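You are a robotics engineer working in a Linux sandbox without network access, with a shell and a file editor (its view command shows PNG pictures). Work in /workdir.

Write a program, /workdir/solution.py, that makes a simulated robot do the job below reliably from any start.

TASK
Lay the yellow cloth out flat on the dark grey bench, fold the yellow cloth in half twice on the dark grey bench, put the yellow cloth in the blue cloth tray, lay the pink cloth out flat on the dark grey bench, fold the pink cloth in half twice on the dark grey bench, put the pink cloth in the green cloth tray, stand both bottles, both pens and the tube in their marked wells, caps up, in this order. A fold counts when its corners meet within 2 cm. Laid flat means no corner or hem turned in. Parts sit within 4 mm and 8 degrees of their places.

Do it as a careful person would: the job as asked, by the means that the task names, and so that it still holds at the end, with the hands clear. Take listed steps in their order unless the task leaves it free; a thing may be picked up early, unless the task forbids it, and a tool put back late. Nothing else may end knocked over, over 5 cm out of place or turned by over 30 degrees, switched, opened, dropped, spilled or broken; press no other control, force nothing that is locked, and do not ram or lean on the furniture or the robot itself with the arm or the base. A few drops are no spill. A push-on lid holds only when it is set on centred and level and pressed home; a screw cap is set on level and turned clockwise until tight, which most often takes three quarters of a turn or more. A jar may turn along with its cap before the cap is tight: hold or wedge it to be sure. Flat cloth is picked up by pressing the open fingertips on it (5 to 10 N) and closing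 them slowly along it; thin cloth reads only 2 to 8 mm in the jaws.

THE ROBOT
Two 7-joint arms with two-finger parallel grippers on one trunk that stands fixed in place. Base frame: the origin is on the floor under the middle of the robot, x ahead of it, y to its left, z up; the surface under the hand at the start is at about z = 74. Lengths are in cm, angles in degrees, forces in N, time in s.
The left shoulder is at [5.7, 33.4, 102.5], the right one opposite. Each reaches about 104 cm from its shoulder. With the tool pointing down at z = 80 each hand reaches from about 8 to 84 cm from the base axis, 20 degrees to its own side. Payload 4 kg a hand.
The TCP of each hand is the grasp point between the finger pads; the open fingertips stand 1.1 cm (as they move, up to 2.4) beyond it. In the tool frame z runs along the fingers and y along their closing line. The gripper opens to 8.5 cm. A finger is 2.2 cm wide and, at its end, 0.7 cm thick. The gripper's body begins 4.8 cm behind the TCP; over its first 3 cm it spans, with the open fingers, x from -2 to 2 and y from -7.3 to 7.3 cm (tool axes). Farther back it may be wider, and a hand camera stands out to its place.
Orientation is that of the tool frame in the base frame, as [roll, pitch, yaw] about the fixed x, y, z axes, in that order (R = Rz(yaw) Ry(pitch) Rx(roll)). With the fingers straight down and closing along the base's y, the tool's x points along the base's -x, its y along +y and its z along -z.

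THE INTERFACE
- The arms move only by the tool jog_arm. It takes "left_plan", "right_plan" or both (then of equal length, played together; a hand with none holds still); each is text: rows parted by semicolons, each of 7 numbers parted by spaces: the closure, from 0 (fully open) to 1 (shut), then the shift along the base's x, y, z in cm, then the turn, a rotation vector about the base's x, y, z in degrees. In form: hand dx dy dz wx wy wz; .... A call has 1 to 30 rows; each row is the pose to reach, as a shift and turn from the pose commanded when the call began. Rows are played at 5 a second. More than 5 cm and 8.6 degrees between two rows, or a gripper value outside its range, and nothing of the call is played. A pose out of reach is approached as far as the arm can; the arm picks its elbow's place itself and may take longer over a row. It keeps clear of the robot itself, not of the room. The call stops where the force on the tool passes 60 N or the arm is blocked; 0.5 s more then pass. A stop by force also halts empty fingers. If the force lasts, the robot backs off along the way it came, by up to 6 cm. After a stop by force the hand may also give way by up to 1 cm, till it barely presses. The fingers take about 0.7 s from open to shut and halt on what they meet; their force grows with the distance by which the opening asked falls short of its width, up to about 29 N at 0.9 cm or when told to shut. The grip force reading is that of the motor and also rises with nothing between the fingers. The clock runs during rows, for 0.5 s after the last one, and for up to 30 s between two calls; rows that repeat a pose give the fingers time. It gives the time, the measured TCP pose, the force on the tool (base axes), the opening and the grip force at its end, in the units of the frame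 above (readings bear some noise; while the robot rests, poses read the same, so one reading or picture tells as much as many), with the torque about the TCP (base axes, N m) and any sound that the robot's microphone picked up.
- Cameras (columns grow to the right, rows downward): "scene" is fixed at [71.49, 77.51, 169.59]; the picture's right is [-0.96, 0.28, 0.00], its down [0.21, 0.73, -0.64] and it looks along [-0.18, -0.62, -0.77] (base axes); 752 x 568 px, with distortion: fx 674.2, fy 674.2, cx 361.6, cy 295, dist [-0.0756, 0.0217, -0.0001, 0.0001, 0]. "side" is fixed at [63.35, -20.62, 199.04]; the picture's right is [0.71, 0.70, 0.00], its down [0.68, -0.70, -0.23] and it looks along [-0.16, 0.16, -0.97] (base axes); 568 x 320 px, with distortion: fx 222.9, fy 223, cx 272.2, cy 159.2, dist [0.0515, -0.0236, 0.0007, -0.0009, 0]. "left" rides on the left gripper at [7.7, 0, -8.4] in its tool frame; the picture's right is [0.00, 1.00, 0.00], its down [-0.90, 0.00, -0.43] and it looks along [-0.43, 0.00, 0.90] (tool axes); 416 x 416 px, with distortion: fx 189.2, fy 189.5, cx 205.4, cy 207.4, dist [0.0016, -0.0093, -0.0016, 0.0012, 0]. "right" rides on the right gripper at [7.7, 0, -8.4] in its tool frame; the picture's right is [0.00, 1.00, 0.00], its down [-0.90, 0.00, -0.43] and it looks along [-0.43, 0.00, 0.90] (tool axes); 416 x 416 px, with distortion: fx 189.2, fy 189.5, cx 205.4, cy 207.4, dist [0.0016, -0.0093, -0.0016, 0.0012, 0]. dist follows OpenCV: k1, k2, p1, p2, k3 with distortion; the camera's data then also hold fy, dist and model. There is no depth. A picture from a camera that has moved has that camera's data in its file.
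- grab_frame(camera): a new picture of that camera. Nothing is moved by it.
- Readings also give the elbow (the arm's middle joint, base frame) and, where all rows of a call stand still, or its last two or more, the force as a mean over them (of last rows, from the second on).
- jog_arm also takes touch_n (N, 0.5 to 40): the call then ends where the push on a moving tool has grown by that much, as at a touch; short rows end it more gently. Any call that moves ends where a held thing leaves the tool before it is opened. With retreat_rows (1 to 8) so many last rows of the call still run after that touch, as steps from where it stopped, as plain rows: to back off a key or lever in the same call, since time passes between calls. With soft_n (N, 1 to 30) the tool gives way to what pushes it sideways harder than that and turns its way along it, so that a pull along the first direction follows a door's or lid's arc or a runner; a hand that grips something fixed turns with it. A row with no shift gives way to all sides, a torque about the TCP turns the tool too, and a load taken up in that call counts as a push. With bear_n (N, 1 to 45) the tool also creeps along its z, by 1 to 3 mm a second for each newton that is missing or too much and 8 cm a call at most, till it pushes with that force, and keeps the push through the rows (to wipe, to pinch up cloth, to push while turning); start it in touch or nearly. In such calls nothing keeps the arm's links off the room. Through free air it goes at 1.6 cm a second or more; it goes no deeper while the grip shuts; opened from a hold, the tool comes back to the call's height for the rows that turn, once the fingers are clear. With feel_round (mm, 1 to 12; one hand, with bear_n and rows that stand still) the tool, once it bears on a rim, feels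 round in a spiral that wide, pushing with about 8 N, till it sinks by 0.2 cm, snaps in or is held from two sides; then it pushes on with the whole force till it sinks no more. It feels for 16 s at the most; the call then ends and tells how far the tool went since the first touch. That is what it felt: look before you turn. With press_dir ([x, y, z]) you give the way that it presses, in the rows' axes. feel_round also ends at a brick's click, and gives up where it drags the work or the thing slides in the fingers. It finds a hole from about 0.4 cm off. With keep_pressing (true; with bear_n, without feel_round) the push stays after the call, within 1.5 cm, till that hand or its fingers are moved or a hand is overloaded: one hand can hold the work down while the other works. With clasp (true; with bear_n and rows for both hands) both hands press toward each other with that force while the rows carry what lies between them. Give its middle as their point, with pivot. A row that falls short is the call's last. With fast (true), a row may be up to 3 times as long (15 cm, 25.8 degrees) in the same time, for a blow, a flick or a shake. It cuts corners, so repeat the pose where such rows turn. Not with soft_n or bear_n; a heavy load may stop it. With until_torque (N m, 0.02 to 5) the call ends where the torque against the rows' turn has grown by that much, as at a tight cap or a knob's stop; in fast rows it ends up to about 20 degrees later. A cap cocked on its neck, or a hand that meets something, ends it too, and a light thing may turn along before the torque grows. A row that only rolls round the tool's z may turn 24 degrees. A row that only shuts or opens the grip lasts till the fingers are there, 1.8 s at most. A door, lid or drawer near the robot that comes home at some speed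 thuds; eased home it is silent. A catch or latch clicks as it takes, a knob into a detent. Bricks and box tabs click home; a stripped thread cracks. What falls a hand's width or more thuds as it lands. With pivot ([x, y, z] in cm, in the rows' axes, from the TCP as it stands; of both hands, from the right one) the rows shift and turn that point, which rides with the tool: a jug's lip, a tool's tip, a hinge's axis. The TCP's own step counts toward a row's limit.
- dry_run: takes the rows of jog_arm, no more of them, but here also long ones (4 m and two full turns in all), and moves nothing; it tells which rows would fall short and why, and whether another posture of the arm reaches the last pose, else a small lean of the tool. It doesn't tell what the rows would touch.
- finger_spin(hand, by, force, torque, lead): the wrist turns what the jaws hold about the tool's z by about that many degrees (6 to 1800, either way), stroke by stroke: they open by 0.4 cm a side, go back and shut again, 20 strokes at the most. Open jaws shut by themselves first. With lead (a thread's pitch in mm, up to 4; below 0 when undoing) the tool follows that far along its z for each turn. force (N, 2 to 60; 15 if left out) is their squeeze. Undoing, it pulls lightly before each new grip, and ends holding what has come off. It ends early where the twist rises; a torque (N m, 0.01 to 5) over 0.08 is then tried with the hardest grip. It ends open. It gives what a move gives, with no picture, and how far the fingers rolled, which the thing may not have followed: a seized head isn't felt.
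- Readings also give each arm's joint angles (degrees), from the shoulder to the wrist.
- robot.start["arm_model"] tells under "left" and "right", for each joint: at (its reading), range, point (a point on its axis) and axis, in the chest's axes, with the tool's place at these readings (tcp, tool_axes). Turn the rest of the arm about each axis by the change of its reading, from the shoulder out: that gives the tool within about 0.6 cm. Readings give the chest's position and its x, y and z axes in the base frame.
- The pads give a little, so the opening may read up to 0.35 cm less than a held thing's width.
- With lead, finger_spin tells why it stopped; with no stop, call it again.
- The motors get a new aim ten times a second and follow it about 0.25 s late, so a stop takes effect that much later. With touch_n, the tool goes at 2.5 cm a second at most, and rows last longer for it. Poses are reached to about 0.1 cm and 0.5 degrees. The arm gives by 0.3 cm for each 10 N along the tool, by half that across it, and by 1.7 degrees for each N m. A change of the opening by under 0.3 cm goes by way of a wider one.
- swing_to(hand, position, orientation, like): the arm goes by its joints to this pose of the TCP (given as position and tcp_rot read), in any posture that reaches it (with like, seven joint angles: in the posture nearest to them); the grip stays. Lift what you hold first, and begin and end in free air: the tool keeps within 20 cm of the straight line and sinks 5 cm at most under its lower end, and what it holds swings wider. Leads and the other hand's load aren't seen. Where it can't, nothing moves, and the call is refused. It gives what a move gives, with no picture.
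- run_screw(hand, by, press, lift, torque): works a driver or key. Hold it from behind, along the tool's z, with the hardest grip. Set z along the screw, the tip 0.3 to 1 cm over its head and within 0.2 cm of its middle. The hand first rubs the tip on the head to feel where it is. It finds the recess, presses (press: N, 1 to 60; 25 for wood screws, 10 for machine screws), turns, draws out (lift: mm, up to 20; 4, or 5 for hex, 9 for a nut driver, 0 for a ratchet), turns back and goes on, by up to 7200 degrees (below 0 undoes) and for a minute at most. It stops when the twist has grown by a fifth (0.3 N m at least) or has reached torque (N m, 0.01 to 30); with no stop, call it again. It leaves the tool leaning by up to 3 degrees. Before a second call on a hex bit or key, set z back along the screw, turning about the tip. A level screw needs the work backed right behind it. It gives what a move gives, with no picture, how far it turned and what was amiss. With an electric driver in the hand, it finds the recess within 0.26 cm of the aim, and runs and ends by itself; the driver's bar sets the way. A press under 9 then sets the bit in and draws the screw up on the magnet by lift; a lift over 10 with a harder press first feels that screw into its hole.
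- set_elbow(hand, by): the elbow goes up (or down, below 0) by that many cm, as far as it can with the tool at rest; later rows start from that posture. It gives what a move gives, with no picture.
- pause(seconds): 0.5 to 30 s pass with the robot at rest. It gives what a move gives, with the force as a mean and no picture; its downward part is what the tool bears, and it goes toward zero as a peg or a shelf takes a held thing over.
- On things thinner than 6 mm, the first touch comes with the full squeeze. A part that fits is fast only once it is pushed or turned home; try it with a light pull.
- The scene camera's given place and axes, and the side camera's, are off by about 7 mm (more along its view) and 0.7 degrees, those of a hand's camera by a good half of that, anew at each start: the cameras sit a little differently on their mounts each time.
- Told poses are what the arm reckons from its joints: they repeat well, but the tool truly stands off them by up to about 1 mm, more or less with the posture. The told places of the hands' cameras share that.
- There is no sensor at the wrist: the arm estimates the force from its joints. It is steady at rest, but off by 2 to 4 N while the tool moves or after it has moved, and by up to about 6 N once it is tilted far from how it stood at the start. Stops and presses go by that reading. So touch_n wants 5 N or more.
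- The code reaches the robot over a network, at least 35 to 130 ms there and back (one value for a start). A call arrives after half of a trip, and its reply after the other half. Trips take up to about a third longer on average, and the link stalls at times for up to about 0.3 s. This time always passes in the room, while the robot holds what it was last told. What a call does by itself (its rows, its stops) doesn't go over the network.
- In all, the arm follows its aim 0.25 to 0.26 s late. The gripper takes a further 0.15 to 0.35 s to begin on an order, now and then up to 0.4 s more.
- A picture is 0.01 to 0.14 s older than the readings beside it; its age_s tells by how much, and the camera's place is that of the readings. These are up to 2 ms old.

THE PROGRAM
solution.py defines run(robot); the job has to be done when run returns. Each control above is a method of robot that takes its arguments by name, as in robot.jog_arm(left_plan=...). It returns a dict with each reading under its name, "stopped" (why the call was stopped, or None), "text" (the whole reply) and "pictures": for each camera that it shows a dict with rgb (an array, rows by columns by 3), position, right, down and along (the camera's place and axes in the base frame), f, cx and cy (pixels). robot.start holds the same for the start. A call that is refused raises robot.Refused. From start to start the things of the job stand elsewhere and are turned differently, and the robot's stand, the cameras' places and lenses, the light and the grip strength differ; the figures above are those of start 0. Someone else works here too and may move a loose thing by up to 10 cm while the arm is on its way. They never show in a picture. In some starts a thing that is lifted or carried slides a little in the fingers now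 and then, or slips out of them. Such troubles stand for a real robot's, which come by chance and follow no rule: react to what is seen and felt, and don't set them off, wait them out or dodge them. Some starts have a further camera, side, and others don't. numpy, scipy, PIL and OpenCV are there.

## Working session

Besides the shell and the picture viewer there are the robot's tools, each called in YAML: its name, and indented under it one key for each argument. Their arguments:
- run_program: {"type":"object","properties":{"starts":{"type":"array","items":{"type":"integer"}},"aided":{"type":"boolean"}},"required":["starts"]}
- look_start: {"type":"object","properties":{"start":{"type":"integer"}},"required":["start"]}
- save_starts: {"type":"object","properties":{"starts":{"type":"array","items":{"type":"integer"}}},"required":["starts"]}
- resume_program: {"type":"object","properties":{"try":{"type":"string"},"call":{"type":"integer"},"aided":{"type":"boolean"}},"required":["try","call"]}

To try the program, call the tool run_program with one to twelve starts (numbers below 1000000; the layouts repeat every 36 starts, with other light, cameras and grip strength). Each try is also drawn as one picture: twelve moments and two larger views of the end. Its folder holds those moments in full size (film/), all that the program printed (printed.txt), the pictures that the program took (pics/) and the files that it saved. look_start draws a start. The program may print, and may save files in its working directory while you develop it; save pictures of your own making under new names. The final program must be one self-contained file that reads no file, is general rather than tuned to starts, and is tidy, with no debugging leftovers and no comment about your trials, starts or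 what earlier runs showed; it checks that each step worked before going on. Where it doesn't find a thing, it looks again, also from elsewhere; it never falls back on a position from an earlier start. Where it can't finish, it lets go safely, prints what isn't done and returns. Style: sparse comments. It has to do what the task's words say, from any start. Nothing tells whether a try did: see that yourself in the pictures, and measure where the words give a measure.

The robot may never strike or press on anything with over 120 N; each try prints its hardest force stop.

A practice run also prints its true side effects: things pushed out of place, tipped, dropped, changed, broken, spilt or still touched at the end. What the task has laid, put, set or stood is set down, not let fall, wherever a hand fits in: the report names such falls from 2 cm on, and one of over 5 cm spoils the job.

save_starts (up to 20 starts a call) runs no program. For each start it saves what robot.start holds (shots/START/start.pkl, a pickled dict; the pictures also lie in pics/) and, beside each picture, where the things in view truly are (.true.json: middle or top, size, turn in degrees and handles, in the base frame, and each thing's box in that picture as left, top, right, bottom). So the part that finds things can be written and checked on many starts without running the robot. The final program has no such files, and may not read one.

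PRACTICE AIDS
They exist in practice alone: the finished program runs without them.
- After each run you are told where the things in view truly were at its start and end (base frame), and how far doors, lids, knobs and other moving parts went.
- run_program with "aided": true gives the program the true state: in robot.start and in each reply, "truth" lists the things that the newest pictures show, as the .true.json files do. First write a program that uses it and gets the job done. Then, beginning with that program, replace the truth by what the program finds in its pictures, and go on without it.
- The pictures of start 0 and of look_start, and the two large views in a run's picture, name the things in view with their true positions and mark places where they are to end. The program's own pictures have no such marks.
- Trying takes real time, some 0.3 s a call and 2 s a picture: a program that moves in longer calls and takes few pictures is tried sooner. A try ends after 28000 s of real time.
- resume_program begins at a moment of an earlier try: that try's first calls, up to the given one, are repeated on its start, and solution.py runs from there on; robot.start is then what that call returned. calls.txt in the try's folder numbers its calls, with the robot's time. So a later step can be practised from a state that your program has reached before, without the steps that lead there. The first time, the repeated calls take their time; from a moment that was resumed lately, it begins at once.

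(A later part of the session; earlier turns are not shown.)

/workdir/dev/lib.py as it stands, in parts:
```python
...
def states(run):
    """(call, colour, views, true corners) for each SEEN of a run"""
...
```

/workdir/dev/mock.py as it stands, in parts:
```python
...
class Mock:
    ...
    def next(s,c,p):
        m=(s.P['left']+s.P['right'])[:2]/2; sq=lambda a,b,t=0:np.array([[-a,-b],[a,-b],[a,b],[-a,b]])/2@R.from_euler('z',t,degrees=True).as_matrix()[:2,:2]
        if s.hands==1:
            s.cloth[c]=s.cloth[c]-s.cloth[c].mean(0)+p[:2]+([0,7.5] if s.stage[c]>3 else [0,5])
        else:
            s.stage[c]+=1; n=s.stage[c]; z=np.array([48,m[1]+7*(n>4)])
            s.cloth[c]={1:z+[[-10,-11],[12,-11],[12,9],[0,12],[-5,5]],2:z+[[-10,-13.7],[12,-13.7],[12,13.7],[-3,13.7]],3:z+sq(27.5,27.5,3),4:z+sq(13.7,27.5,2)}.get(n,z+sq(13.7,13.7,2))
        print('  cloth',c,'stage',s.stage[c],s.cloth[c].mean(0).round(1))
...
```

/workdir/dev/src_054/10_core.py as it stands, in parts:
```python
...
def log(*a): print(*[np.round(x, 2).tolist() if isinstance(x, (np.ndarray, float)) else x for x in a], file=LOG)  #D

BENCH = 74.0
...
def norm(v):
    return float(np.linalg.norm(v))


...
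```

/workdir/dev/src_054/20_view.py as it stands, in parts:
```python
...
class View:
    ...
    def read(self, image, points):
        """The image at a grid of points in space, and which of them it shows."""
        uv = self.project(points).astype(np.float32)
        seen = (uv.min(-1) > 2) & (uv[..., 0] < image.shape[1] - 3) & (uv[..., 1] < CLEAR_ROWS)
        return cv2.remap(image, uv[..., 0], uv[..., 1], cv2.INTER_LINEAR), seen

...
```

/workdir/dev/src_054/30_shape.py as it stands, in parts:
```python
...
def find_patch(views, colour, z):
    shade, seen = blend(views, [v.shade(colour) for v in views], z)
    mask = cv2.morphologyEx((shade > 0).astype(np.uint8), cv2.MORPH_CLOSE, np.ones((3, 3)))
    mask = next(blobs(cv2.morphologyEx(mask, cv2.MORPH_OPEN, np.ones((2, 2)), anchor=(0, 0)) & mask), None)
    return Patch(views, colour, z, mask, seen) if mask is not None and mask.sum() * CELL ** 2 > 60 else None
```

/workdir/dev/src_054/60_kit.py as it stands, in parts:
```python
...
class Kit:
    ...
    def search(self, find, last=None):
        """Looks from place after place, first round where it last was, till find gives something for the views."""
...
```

View /workdir/v/a.png

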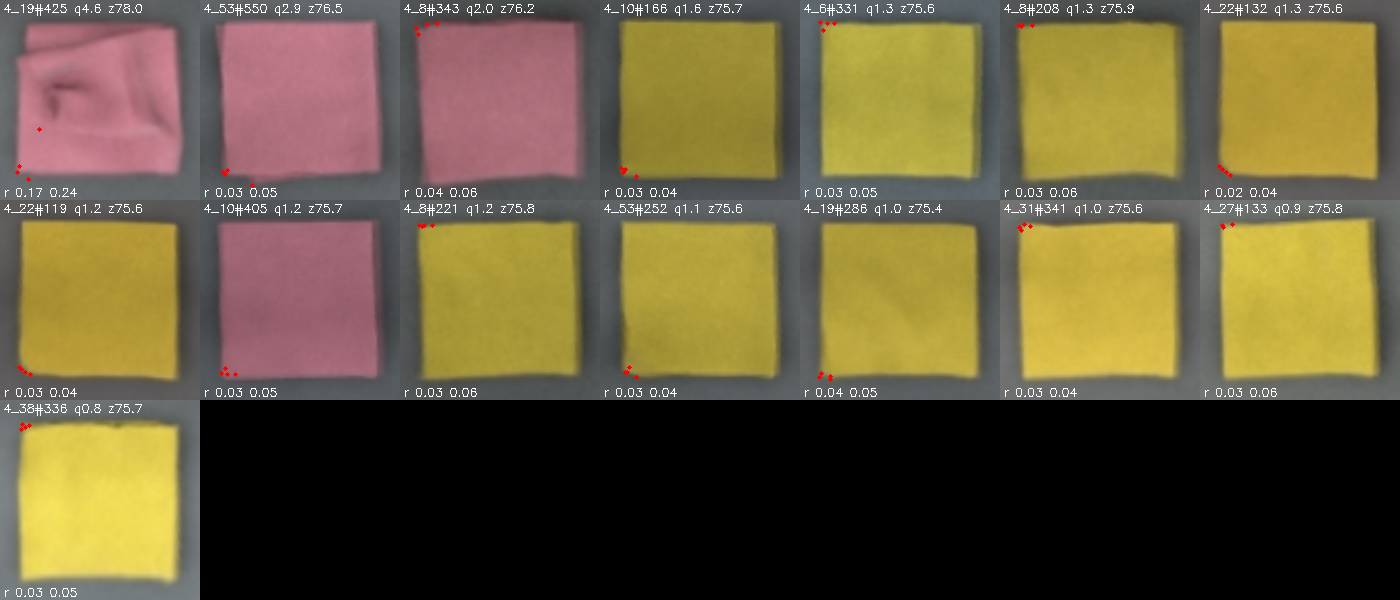

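```bash
cd /workdir; python3 - <<'E'
import glob,re,numpy as np
np.set_printoptions(precision=2,suppress=True,linewidth=200)
D=[]
for d in sorted(glob.glob('runs/05[34]_start*')):
    L=open(d+'/log.txt').read().split('\n'); e={}
    for l in L:
        if l.startswith('CORNER'):
            w=l.split(); e[int(w[1])]=(float(w[w.index('size')+1]),float(w[-1]))
        if l.startswith('FOLD True') and len(e)==4: D.append([e[k] for k in range(4)])
D=np.array(D); s=D[:,:,0]; z=D[:,:,1]
print(len(D),'mean size',s.mean(0),'sd',s.std(0),'z',z.mean(0))
d=s[:,1]+s[:,3]-s[:,0]-s[:,2]; print('right',(d>0).mean(), 'when z>.3',(d>0)[z[:,[1,3]].max(1)>.3].mean(), (z[:,[1,3]].max(1)>.3).sum())
print('argmax',np.isin(s.argmax(1),[1,3]).mean(),np.isin(s.argmax(1),[1,3])[z[:,[1,3]].max(1)>.3].mean())
# hem pinches
n=m=0; W=[]
for d in sorted(glob.glob('runs/054_start*')):
    L=open(d+'/log.txt').read().split('\n'); mode=None
    for i,l in enumerate(L):
        if l.startswith(('ROUND','FOLD','EAR','NOSE')): mode=l[:10]
        if mode and mode.startswith(('ROUND','FOLD True')) and 'bear_n' in l and i and re.search(r'w4\.[45]\d/',L[i-1]) and 'bear_n' in L[i-1]:
            for w in re.findall(r'w([\d.]+)/',l): W.append((mode[:4],float(w)))
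for k in ('ROUN','FOLD'):
    w=np.array([x for a,x in W if a==k]); print(k,len(w),np.histogram(w,[0,.09,.19,.29,.45,9])[0])
E
python3 dev/r2.py 054 2>/dev/null | cut -c1-420 | head -40
```

```text
54 mean size [0.18 0.27 0.21 0.28] sd [0.2  0.21 0.18 0.24] z [0.05 0.29 0.15 0.28]
right 0.5925925925925926 when z>.3 0.6538461538461539 26
argmax 0.6296296296296297 0.6923076923076923
ROUN 233 [  3   8 185  16  21]
FOLD 62 [ 0  1 61  0  0]
runs/054_start10 199 PARK@36 227 PARK@50 
  DONE the @50 t=117
    253 >pf+ 561 >ffW- 766F c0:0.0 c1:0.5^ c3:1.4^ c2:0.4 @101EAR caught 761F c0:0.0 c1:0.4^ c3:0.4 c2:0.1 
   @120 FOLD1/1 lean28 391(h0.8,0.2) 
   @135 FOLD2/1 382(h0.5,0.4) 
   @149 FOLD2/1 lean28 197(q1.6) NOSE@168 188(q0.9) STOWED@180 
  DONE yellow @180 t=401
    228 >pp- 506 >ff+ 633 >ffW- 765F c2:0.0 c1:0.3 c3:0.4 c0:0.0 
   @237 FOLD1/1 lean28 385(h0.2,0.7) 
   @252 FOLD2/1 380(h0.5,0.5) 
   @267 FOLD2/1 SHORT@276 lean28 SHORT@282 213(q7.5) 313(h3.5,0.4) >ff- 497 >ffW+ 379 >fp- 596 >ffW- 770F c3:0.4 c2:0.0 c0:0.1 c1:0.5 
   @366 FOLD1/1 lean28 388(h0.1,0.4) 
   @381 FOLD2/1 SHORT@382 SHORT@383 SHORT@384 lean28 198(q1.2) NOSE@407 185(q0.9) STOWED@420 
  DONE pink @420 t=977
    
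  DONE alcohol @438 t=1012
    
  DONE cleaner @454 t=1037
    
  DONE flux @470 t=1064
    
  DONE oil @486 t=1094
    
  DONE swab @506 t=1125
    END@508
runs/054_start12 201 PARK@28 158 PARK@39 
  DONE the @39 t=73
    224 >pp- 373(h6.2,7.6) >ffW+ 370 >pf- 584 >ffW+ 726 >ffW- 727 >ff SHORT@123 SHORT@125W- 730F c1:0.2 c2:0.1 c0:0.5 c3:0.1 
   @151 FOLD1/1 lean21 372(h0.5,0.6) 
   @166 FOLD2/1 369(h0.8,0.4) 
   @180 FOLD2/1 360(h0.7,0.4) 221 >pf- 355 >ff+ 284 >pp- 550 >ff+ 745F c1:0.3 c2:0.5 c0:0.1 c3:0.0 
   @291 FOLD1/1 lean21 375(h0.9,0.3) 
   @307 FOLD2/1 SHORT@308 SHORT@309 SHORT@310 END@313
runs/054_start15 198 PARK@24 171 PARK@35 
  DONE the @35 t=74
    213 >pp+ 557 >fp- 647 >ffW- 721 >ffW+ 742F c2:0.4^ c3:0.4 c1:0.4 c0:0.1 
   @109 FOLD1/1 lean28 371(h0.6,0.4) 
   @124 FOLD2/1 361(h0.6,1.6) 
   @138 FOLD2/1 lean28 198(q2.6) 193(q7.6) >fp- 325 >pp+ 352 >fp- 470 >ff+ 668 >ffW- 731 >ffW- 721 >ffW+ 743F c3:0.3 c2:0.3 c0:0.4 c1:0.1 
   @290 FOLD1/1 lean28 370(h0.2,0.3) 
```

```bash
cd /workdir; cat > dev/w1.py <<'E'
import sys,glob,re,ast,numpy as np
np.set_printoptions(precision=1,suppress=True,linewidth=200)
n=ok=0; out=[]
for d in sorted(glob.glob(f'runs/{sys.argv[1]}_start*')):
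    L=open(d+'/log.txt').read().split('\n')
    for i,l in enumerate(L):
        if l.startswith('LAY whole True') and 'flip False' in l:
            way=float(l.split()[4]); j=next((j for j in range(i,len(L)) if L[j].startswith('SEEN')),None)
            if j is None: continue
            prev=[x for x in L[:i] if x.startswith('SEEN')][-1]
            s=L[j]; c=np.array(ast.literal_eval(s.split(' at ')[1])); n+=1
            care=sum('bear_n' in x for x in L[i:j])
            if 'FLAT' in s: ok+=1; continue
            lead=np.argsort(-way*c[:,0]); A=sorted(lead[:2],key=lambda k:-c[k,1]); B=sorted(lead[2:],key=lambda k:-c[k,1])
            num=[x for x in L[:j] if x.startswith('#')][-1].split()[0]
            out.append((int(s.split()[3]),d[9:]+num,'%+d'%way,'care',care,'from',prev.split()[3],'notch',s.split()[5],s[s.index('['):s.index(']')+1],'dent',s.split('dent ')[1].split()[0],'top',s.split('TRUE')[1].split()[1],'| lead %.1f trail %.1f left %.1f right %.1f'%tuple(np.linalg.norm(c[a]-c[b]) for a,b in (A,B,(A[0],B[0]),(A[1],B[1]))),'z',c[A+B,2]-74,A+B and ''.join(map(str,A+B)),l.split('span')[1].split('flip')[0]))
print(n,ok)
for o in sorted(out,reverse=True): print(*o)
E
python3 dev/w1.py 054 | cut -c1-210
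```

```text
64 34
746 start31#510 -1 care 3 from 739 notch 3.04 [27.6, 27.0, 27.4, 27.1] dent 1.38 top 75.2 | lead 27.4 trail 24.1 left 27.7 right 24.1 z [0.3 0.1 0.1 0.2] 3021  23.5 taut 24.31 
740 start31#443 +1 care 3 from 721 notch 2.63 [27.2, 27.2, 27.3, 27.1] dent 1.4 top 75.6 | lead 26.7 trail 23.6 left 27.5 right 25.3 z [0.4 0.1 0.1 0.1] 3201  23.08 taut 23.58 
739 start31#494 -1 care 3 from 737 notch 3.38 [27.3, 27.1, 27.2, 27.3] dent 2.46 top 75.3 | lead 27.1 trail 23.4 left 24.1 right 27.6 z [0.1 0.3 0.2 0.1] 2310  23.34 taut 24.22 
732 start53#319 -1 care 3 from 726 notch 0.59 [27.1, 27.0, 26.1, 27.1] dent 0.38 top 75.2 | lead 26.9 trail 26.3 left 27.1 right 27.3 z [0.1 0.3 1.2 0.1] 0312  22.88 taut 24.17 
732 start27#312 +1 care 3 from 713 notch 1.88 [27.3, 26.8, 26.3, 27.8] dent 0.8 top 75.2 | lead 25.8 trail 25.2 left 24.2 right 25.0 z [0.1 0.1 0.1 0.1] 1203  23.39 taut 25.34 
731 start15#252 -1 care 3 from 668 notch 0.53 [26.1, 26.7, 27.4, 27.1] dent 0.32 top 74.6 | lead 26.7 trail 27.4 left 27.4 right 27.4 z [0.1 0.1 0.1 0.1] 3201  22.4 taut 24.51 
729 start15#414 -1 care 3 from 616 notch 0.45 [26.3, 26.7, 27.0, 27.2] dent 0.33 top 75.1 | lead 27.0 trail 27.1 left 27.0 right 27.3 z [1.1 0.1 0.3 0.5] 3021  21.9 taut 24.49 
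728 start6#201 +1 care 3 from 469 notch 1.56 [26.5, 26.6, 27.2, 27.0] dent 0.51 top 75.0 | lead 27.7 trail 26.2 left 27.4 right 24.7 z [0.1 0.1 0.1 0.1] 1203  23.57 taut 24.16 
728 start19#364 -1 care 3 from 364 notch 0.84 [26.2, 27.3, 27.1, 26.7] dent 0.29 top 75.2 | lead 26.8 trail 26.4 left 27.3 right 26.6 z [0.3 0.1 0.1 1.2] 1023  22.0 taut 22.49 
727 start12#122 -1 care 3 from 726 notch 0.53 [27.8, 27.2, 25.7, 26.4] dent 0.26 top 75.4 | lead 27.4 trail 27.5 left 26.0 right 27.6 z [0.2 0.2 0.1 0.1] 0132  22.72 taut 23.71 
726 start53#303 +1 care 3 from 552 notch 0.82 [27.1, 26.7, 26.0, 27.2] dent 0.52 top 75.1 | lead 25.7 trail 27.0 left 26.9 right 27.1 z [1.1 0.1 0.1 0.1] 1203  23.68 taut 24.97 
726 start31#77 -1 care 3 from 618 notch 2.32 [26.6, 27.3, 27.0, 26.4] dent 0.41 top 75.2 | lead 26.9 trail 24.3 left 27.3 right 25.2 z [0.6 0.6 0.1 0.1] 1203  22.55 taut 23.75 
726 start12#105 +1 care 3 from 584 notch 0.56 [27.3, 26.7, 26.8, 26.4] dent 0.33 top 75.1 | lead 27.2 trail 27.2 left 26.2 right 27.3 z [0.1 0.1 0.2 0.2] 3201  22.91 taut 23.79 
725 start31#628 +1 care 3 from 655 notch 1.05 [27.7, 25.9, 26.5, 27.0] dent 0.55 top 75.1 | lead 25.9 trail 27.7 left 27.0 right 27.3 z [0.1 0.2 0.1 0.1] 0312  23.29 taut 24.67 
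725 start15#430 +1 care 3 from 729 notch 0.73 [25.6, 26.9, 27.8, 26.9] dent 0.42 top 75.5 | lead 27.0 trail 27.1 left 27.4 right 24.9 z [1.  0.1 0.1 0.4] 3201  24.12 taut 25.35 
724 start6#262 +1 care 3 from 699 notch 0.63 [26.9, 26.1, 26.7, 27.1] dent 0.3 top 75.0 | lead 26.6 trail 26.9 left 26.7 right 26.6 z [0.2 1.  0.7 0.1] 0312  23.59 taut 24.23 
723 start31#526 +1 care 3 from 746 notch 3.36 [26.2, 26.9, 26.7, 27.6] dent 1.75 top 75.5 | lead 26.1 trail 23.9 left 27.7 right 24.3 z [0.2 0.1 0.1 0.1] 3201  24.13 taut 24.64 
721 start31#427 -1 care 3 from 621 notch 3.42 [26.8, 26.8, 27.0, 27.1] dent 2.37 top 75.3 | lead 27.4 trail 22.7 left 26.8 right 23.5 z [0.5 0.1 0.1 0.3] 3021  22.79 taut 24.45 
721 start15#87 -1 care 3 from 647 notch 3.62 [27.2, 27.1, 26.6, 26.8] dent 2.58 top 75.5 | lead 26.2 trail 22.9 left 27.5 right 22.7 z [0.1 1.2 0.1 0.1] 1203  22.27 taut 22.96 
721 start15#268 -1 care 3 from 731 notch 0.48 [26.5, 26.9, 27.2, 26.0] dent 0.28 top 74.9 | lead 26.6 trail 27.2 left 26.9 right 27.2 z [0.1 0.1 0.1 0.1] 0312  23.92 taut 24.63 
713 start27#296 +1 care 3 from 712 notch 2.24 [28.0, 26.9, 24.2, 27.8] dent 0.6 top 75.6 | lead 27.2 trail 24.8 left 24.7 right 25.3 z [0.1 0.2 0.1 0.1] 1203  23.71 taut 24.65 
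712 start27#280 +1 care 3 from 642 notch 1.99 [27.8, 27.7, 24.0, 27.2] dent 0.33 top 75.7 | lead 27.3 trail 25.1 left 24.2 right 25.7 z [0.1 0.2 0.1 0.1] 1203  22.45 taut 23.93 
699 start6#246 -1 care 3 from 649 notch 0.86 [27.2, 27.3, 27.6, 23.3] dent 0.26 top 75.7 | lead 26.9 trail 26.8 left 24.2 right 26.5 z [0.1 0.1 0.1 1.2] 1203  23.53 taut 24.54 
682 start53#462 -1 care 3 from 665 notch 0.71 [27.3, 22.0, 27.3, 27.9] dent 0.71 top 76.2 | lead 26.9 trail 27.4 left 27.6 right 19.4 z [0.3 0.1 0.1 0.9] 3201  23.51 taut 25.6 
680 start27#554 +1 care 3 from 666 notch 0.99 [27.9, 27.8, 26.9, 21.7] dent 0.42 top 76.2 | lead 27.4 trail 27.1 left 22.2 right 27.0 z [0.5 1.  0.1 0.1] 2310  22.84 taut 23.71 
665 start53#446 +1 care 3 from 482 notch 0.61 [27.2, 27.0, 27.3, 21.6] dent 0.49 top 76.9 | lead 26.8 trail 27.2 left 19.4 right 27.1 z [0.5 0.9 0.3 0.1] 0132  21.94 taut 24.57 
484 start45#120 -1 care 3 from 566 notch 1.18 [16.8, 27.0, 18.2, 27.7] dent 0.75 top 75.7 | lead 27.8 trail 26.5 left 11.2 right 6.5 z [0.1 0.1 0.1 0.5] 1203  22.18 taut 23.1 
379 start10#328 +1 care 0 from 497 notch 11.58 [23.9, 19.6, 24.2, 23.8] dent 9.17 top 77.8 | lead 30.1 trail 4.7 left 20.6 right 25.3 z [0.1 0.1 0.1 0.1] 3102  22.32 taut 25.66 
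370 start12#74 +1 care 3 from 373 notch 5.8 [18.6, 35.6, 16.5, 22.3] dent 4.98 top 76.7 | lead 15.1 trail 24.0 left 24.2 right 20.9 z [0.1 0.1 0.7 1.2] 0312  22.48 taut 25.7 
344 start15#516 -1 care 3 from 281 notch 0.73 [26.8, 13.5, 26.1, 12.2] dent 0.27 top 76.3 | lead 8.5 trail 1.1 left 26.5 right 24.9 z [0.1 1.8 1.4 0.3] 0132  22.13 taut 23.98 
```

```bash
cd /workdir; cat > dev/f7.py <<'E'
exec(open('/workdir/dev/lib.py').read())
import re
for run in sorted(glob.glob(f'/workdir/runs/{sys.argv[1]}_start*')):
    run=os.path.basename(run)
    L=open(f'/workdir/runs/{run}/log.txt').read().splitlines()
    st=states(run); tries=0
    for i,l in enumerate(L):
        if l.startswith('FOLD') and 'None' not in l:
            first=l.startswith('FOLD True'); tries=0 if first else tries+1
            j=[k for k in range(i) if L[k].startswith('SEEN')][-1]
            n=int([x for x in L[:j] if x.startswith('#')][-1].split()[0][1:])
            col,vs,c=st[n]
            if len(vs)<2: continue
            p=find_patch(vs,col,BENCH+(0.2 if first else 0.4)); sl=np.hypot(*p.slopes)[p.depth>1.0]
            res=next((x for x in L[i+1:] if x.startswith(('UNDO','RUNWAY','SEEN'))),'')[:4]
            s=next((x for x in L[i+1:] if x.startswith('SEEN')),None); q=0
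            if s:
                c2=np.array(eval(s.split(' at ')[1])); D=np.linalg.norm(c2[:,None,:2]-c2[:,:2],axis=-1)
                q=np.sort(D,1)[:,1].max() if first else D.max()
            print(tries,run[9:].ljust(3),str(n).ljust(4),res,'q %.1f'%q,'r %.2f %.2f'%(np.percentile(sl,90),np.percentile(sl,98)),'top',L[j].split('TRUE')[1].split()[1],np.round(p.sides,1),'%.2f %.2f'%p.partings)
E
python3 dev/f7.py 054 | sort -s -k1,1 | awk '$1>0 || $6>1.3'
```

```text
0 31  644   q 0.0 r 0.03 0.04 top 74.7 [27.6 26.8 27.1 27.1] 0.32 0.50
0 45  272  RUNW q 1.5 r 0.03 0.04 top 74.8 [27.  27.3 27.7 27.2] 0.24 0.72
0 53  478  RUNW q 2.7 r 0.03 0.04 top 74.9 [27.  27.2 27.3 27.2] 0.32 0.54
1 10  135  UNDO q 27.3 r 0.03 0.04 top 75.3 [13.8 27.8 13.8 27.8] 0.24 0.28
1 10  252  UNDO q 27.3 r 0.03 0.05 top 74.7 [13.6 27.5 13.6 28. ] 0.24 0.42
1 10  381  RUNW q 1.2 r 0.03 0.04 top 74.8 [13.6 27.8 13.6 27.8] 0.24 0.42
1 12  166  UNDO q 27.5 r 0.03 0.04 top 74.9 [27.3 13.4 27.  13.4] 0.32 0.48
1 12  307   q 0.0 r 0.03 0.04 top 75.0 [13.7 27.1 13.3 27.5] 0.24 0.48
1 15  124  UNDO q 27.0 r 0.03 0.04 top 74.7 [13.4 27.3 13.4 26.9] 0.24 0.51
1 15  305  UNDO q 27.1 r 0.03 0.04 top 75.0 [13.4 27.3 13.4 26.9] 0.24 0.54
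1 15  467  UNDO q 26.2 r 0.03 0.04 top 75.2 [27.  13.4 27.2 13.4] 0.24 0.50
1 19  121  UNDO q 27.5 r 0.03 0.04 top 75.1 [27.4 13.4 27.4 13.4] 0.24 0.57
1 19  269  RUNW q 1.0 r 0.03 0.05 top 75.0 [27.5 13.4 27.1 13.4] 0.24 0.38
1 19  402  RUNW q 4.6 r 0.03 0.04 top 74.9 [13.7 27.4 13.3 27.4] 0.25 0.33
1 22  102  RUNW q 1.2 r 0.03 0.04 top 74.6 [27.9 13.3 27.4 13.7] 0.29 0.64
1 27  116  RUNW q 0.9 r 0.03 0.04 top 75.3 [27.8 13.9 27.8 13.5] 0.28 0.55
1 27  420  UNDO q 27.0 r 0.03 0.04 top 74.8 [13.6 27.7 13.6 28.1] 0.24 0.50
1 27  591  UNDO q 27.3 r 0.03 0.04 top 75.4 [13.4 27.8 13.4 27.8] 0.22 0.45
1 31  161  UNDO q 27.4 r 0.03 0.04 top 74.8 [13.4 27.4 13.4 27.4] 0.24 0.45
1 31  324  RUNW q 1.0 r 0.03 0.04 top 75.0 [13.6 27.  13.6 27. ] 0.24 0.45
1 38  124  UNDO q 26.9 r 0.03 0.04 top 75.1 [27.6 13.7 28.4 13.4] 0.24 0.56
1 38  319  RUNW q 0.8 r 0.04 0.05 top 75.0 [13.6 27.6 13.6 27.6] 0.24 0.40
1 38  486  SEEN q 7.9 r 0.04 0.05 top 74.9 [27.8 13.6 27.8 13.6] 0.24 0.45
1 38  635  UNDO q 27.3 r 0.03 0.04 top 75.2 [27.5 13.6 28.2 13.6] 0.25 0.57
1 45  293  RUNW q 1.6 r 0.04 0.08 top 75.5 [27.2 12.8 27.2 13.5] 0.28 0.35
1 45  535  UNDO q 27.5 r 0.03 0.04 top 74.8 [13.2 27.9 13.5 27.5] 0.34 0.53
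1 53  235  RUNW q 1.1 r 0.03 0.04 top 75.6 [13.4 27.4 13.4 27.6] 0.24 0.42
1 53  357  UNDO q 27.4 r 0.03 0.04 top 74.9 [13.4 27.3 13.4 27.7] 0.24 0.42
1 53  499  UNDO q 27.2 r 0.03 0.04 top 74.7 [13.4 27.9 13.7 27.5] 0.25 0.48
1 6   139  UNDO q 27.0 r 0.03 0.03 top 74.8 [13.2 27.6 13.2 27.1] 0.24 0.43
1 6   299  UNDO q 27.4 r 0.03 0.04 top 74.9 [13.4 27.5 13.4 27.1] 0.24 0.34
1 6   434  UNDO q 27.5 r 0.03 0.04 top 74.9 [27.3 13.4 26.9 13.4] 0.24 0.33
1 6   552  UNDO q 27.3 r 0.03 0.04 top 75.0 [13.6 27.7 13.6 27. ] 0.24 0.48
1 8   190  RUNW q 1.3 r 0.03 0.04 top 75.0 [13.5 27.5 13.9 27.1] 0.24 0.41
1 8   323  RUNW q 2.0 r 0.03 0.04 top 75.3 [13.6 27.4 13.6 27.4] 0.24 0.28
2 10  149  RUNW q 1.6 r 0.04 0.05 top 75.0 [13.7 27.7 13.6 27.3] 0.28 0.34
2 10  267  RUNW q 7.5 r 0.04 0.05 top 75.2 [13.8 27.4 13.5 27.4] 0.32 0.45
2 12  180  UNDO q 25.9 r 0.04 0.05 top 75.2 [27.  13.4 27.1 13.3] 0.32 0.45
2 15  138  RUNW q 2.6 r 0.04 0.07 top 75.6 [27.  13.2 26.8 13.1] 0.25 0.49
2 15  319  RUNW q 2.9 r 0.04 0.06 top 75.6 [27.1 12.9 26.4 13.7] 0.39 0.55
2 19  135  UNDO q 27.3 r 0.05 0.08 top 75.7 [26.5 13.4 27.  13.4] 0.31 0.52
2 27  434  UNDO q 27.0 r 0.04 0.05 top 74.8 [13.5 26.9 13.2 27.6] 0.25 0.44
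2 27  605  UNDO q 27.1 r 0.06 0.13 top 75.9 [27.  13.2 27.4 13.6] 0.32 1.14
2 31  175  RUNW q 7.1 r 0.04 0.08 top 75.6 [27.4 13.2 26.8 13.6] 0.42 0.59
2 38  138  UNDO q 27.2 r 0.04 0.06 top 75.5 [27.4 13.1 26.7 13.4] 0.28 0.57
2 38  649   q 0.0 r 0.06 0.10 top 75.8 [26.7 13.3 27.5 13.7] 0.36 0.80
2 45  549  RUNW q 2.3 r 0.05 0.08 top 75.4 [27.1 13.3 27.  13.1] 0.22 0.35
2 53  519  UNDO q 27.4 r 0.04 0.06 top 75.4 [13.4 27.  13.3 27. ] 0.31 0.52
2 6   313  RUNW q 1.3 r 0.03 0.04 top 75.0 [13.3 27.2 13.2 26.7] 0.22 0.35
2 6   448  UNDO q 27.4 r 0.03 0.05 top 75.0 [26.7 13.1 27.2 13.7] 0.42 0.62
2 6   566  UNDO q 27.6 r 0.03 0.05 top 74.9 [13.5 27.  13.5 27. ] 0.22 0.48
3 19  149  RUNW q 3.5 r 0.06 0.11 top 76.3 [26.3 14.2 27.2 13. ] 0.61 1.41
3 27  448  UNDO q 27.1 r 0.04 0.05 top 74.9 [13.5 27.2 13.1 27.2] 0.24 0.45
3 27  619  RUNW q 3.0 r 0.06 0.15 top 76.0 [27.3 13.1 27.  13.7] 0.42 1.09
3 38  152  RUNW q 8.8 r 0.06 0.10 top 75.8 [27.6 14.1 26.9 13.1] 0.84 1.16
3 53  533  RUNW q 2.9 r 0.05 0.07 top 75.3 [27.1 13.2 27.2 13.4] 0.40 0.55
3 6   462  UNDO q 27.4 r 0.04 0.05 top 75.0 [27.  13.3 27.  13.3] 0.31 0.34
3 6   580  UNDO q 27.6 r 0.03 0.05 top 74.8 [13.4 27.  13.4 27. ] 0.27 0.34
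```

```bash
cd /workdir; grep -h "^ASIDE\|^zone" runs/054_start19/log.txt; grep -h "^LOOK" runs/054_start19/log.txt | cut -c1-150; for f in runs/054_start*/log.txt; do grep -h -A2 "^RUNWAY.*0.0, -1.0" $f | grep "^#.*jog" | cut -c1-70 | paste - <(grep -h -A3 "^RUNWAY.*0.0, -1.0" $f | grep ^SPY | cut -c12-); done | awk '{print $1,$6,$7,$8,$9,$10, $(NF-12), $(NF-11),$(NF-10),$(NF-9),$(NF-8),$(NF-7),$(NF-6),$(NF-5),$(NF-4),$(NF-3),$(NF-2),$(NF-1),$NF}' | head -30
```

```text
zone [46.0, -11.3] 18.7
LOOK alcohol bottle [36.82, 18.3, 78.7] [0.0, 0.0, 1.0] 0.79 [0.78, 0.64, 0.96] TRUE [[36.9, 18.3, 78.7], 101.0, 0]
LOOK cleaner bottle [43.17, 25.16, 78.75] [0.0, 0.0, 1.0] 0.68 [0.13, 0.96, 0.95] TRUE [[43.3, 25.1, 78.7], 37.0, 0]
LOOK flux pen [30.8, 17.56, 74.8] [-0.21, -0.98, 0.0] 0.64 [0.93, 0.83, 0.16] TRUE [[30.7, 17.7, 74.8], -11.0, 90]
LOOK oil pen [25.78, 21.4, 74.8] [-0.05, -1.0, 0.0] 0.6 [0.8, 0.77, 0.22] TRUE [[25.7, 21.6, 74.8], -2.0, 90]
LOOK swab tube [30.85, 28.62, 78.1] [0.0, 0.0, 1.0] 0.32 [-0.16, 0.19, 0.94] TRUE [[31.0, 28.7, 78.1], 94.0, 0]
#159 46.1 12.5 91.2 y179 l16,27 90.7 [[45.8, 14.8, 77.0], [46.1, 11.3, 77.1], [45.9, 12.8, 76.7], [46.1, 13.9, 76.7]]
#277 44.2 12.4 91.2 y179 l16,27 90.9 [[47.6, 11.0, 74.1], [44.2, 13.2, 77.4], [43.0, 15.7, 77.5], [48.1, 13.6, 74.1]]
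#398 44.1 12.4 91.0 y180 l16,28 90.5 [[43.8, 13.3, 76.6], [44.1, 12.5, 76.8], [43.9, 12.3, 76.7], [43.3, 14.6, 77.5]]
#148 40.2 7.6 91.2 y179 l16,27 91.1 [[52.7, 7.3, 77.5], [53.8, 11.2, 80.0], [52.8, 8.6, 77.0], [52.1, 7.8, 77.1]]
#330 41.9 7.6 91.1 y179 l24,28 90.8 [[56.2, 10.6, 79.6], [54.5, 7.7, 77.2], [54.3, 8.2, 76.7], [54.3, 9.2, 76.8]]
#159 40.2 8.0 91.2 y180 l16,28 91.7 [[38.2, 8.0, 78.6], [39.5, 8.4, 76.7], [39.9, 8.5, 76.7], [38.4, 10.2, 79.5]]
#279 40.2 8.0 91.3 y180 l16,28 90.8 [[39.4, 7.2, 76.9], [39.8, 8.6, 76.8], [39.5, 8.7, 76.8], [39.3, 10.3, 78.1]]
#418 34.2 8.0 91.1 y180 l16,28 90.7 [[32.6, 8.4, 77.1], [35.9, 15.4, 81.4], [33.1, 9.7, 76.8], [33.5, 9.2, 76.8]]
#112 40.1 17.5 91.1 y180 l16,28 90.6 [[40.3, 19.7, 76.6], [39.8, 18.2, 76.6], [39.6, 17.8, 76.6], [39.6, 20.8, 77.7]]
#126 46.1 7.7 91.3 y179 l16,21 90.7 [[59.3, 10.9, 77.8], [58.6, 8.7, 77.0], [58.9, 8.9, 76.5], [58.5, 10.6, 77.2]]
#629 41.8 7.4 91.1 y179 l25,28 90.7 [[53.9, 6.9, 76.8], [54.4, 9.7, 76.8], [56.5, 10.3, 79.6], [53.7, 6.1, 77.1]]
#185 40.2 7.9 91.2 y180 l16,28 90.9 [[54.2, 10.2, 79.8], [52.0, 6.1, 77.7], [49.2, 7.0, 74.6], [49.4, 8.1, 74.7]]
#334 40.2 7.8 91.2 y179 l16,28 90.8 [[52.3, 9.1, 76.5], [52.2, 8.3, 76.4], [52.1, 6.8, 77.0], [52.8, 9.2, 77.6]]
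#162 34.2 7.4 91.2 y179 l16,28 91.3 [[43.0, 8.9, 74.3], [42.8, 7.8, 74.5], [47.8, 9.3, 78.8], [45.5, 11.6, 78.1]]
#329 34.2 7.4 91.2 y180 l16,28 90.7 [[46.5, 6.7, 76.8], [46.4, 11.0, 77.9], [46.1, 9.1, 76.8], [46.7, 7.7, 76.6]]
#303 44.1 15.1 91.1 y181 l16,28 90.7 [[56.5, 16.9, 77.9], [56.6, 16.6, 76.7], [56.6, 16.2, 76.7], [55.4, 13.8, 77.5]]
#560 44.1 15.2 91.2 y179 l16,27 90.8 [[56.7, 18.0, 77.8], [56.5, 16.6, 77.0], [57.0, 16.2, 76.8], [57.7, 15.6, 78.4]]
#245 46.1 8.1 91.3 y180 l16,21 90.7 [[45.6, 8.5, 76.7], [45.5, 8.0, 76.7], [45.5, 6.1, 77.1], [45.9, 9.5, 77.9]]
#543 46.2 7.7 91.3 y180 l16,21 91.0 [[45.6, 9.4, 77.5], [46.5, 7.8, 77.7], [45.6, 7.1, 77.1], [44.9, 7.1, 78.6]]
#323 44.2 17.4 91.2 y179 l16,28 90.7 [[56.5, 16.3, 77.2], [57.0, 20.9, 78.0], [56.6, 17.8, 76.6], [56.2, 17.8, 76.9]]
#201 36.1 7.6 91.2 y180 l16,28 90.7 [[48.9, 7.4, 76.5], [48.7, 9.1, 76.5], [48.6, 10.3, 77.3], [48.8, 7.1, 77.1]]
#334 36.2 7.6 91.1 y180 l16,28 90.6 [[48.7, 8.1, 76.8], [48.0, 8.1, 76.2], [48.2, 9.3, 76.2], [48.5, 9.4, 77.6]]
```

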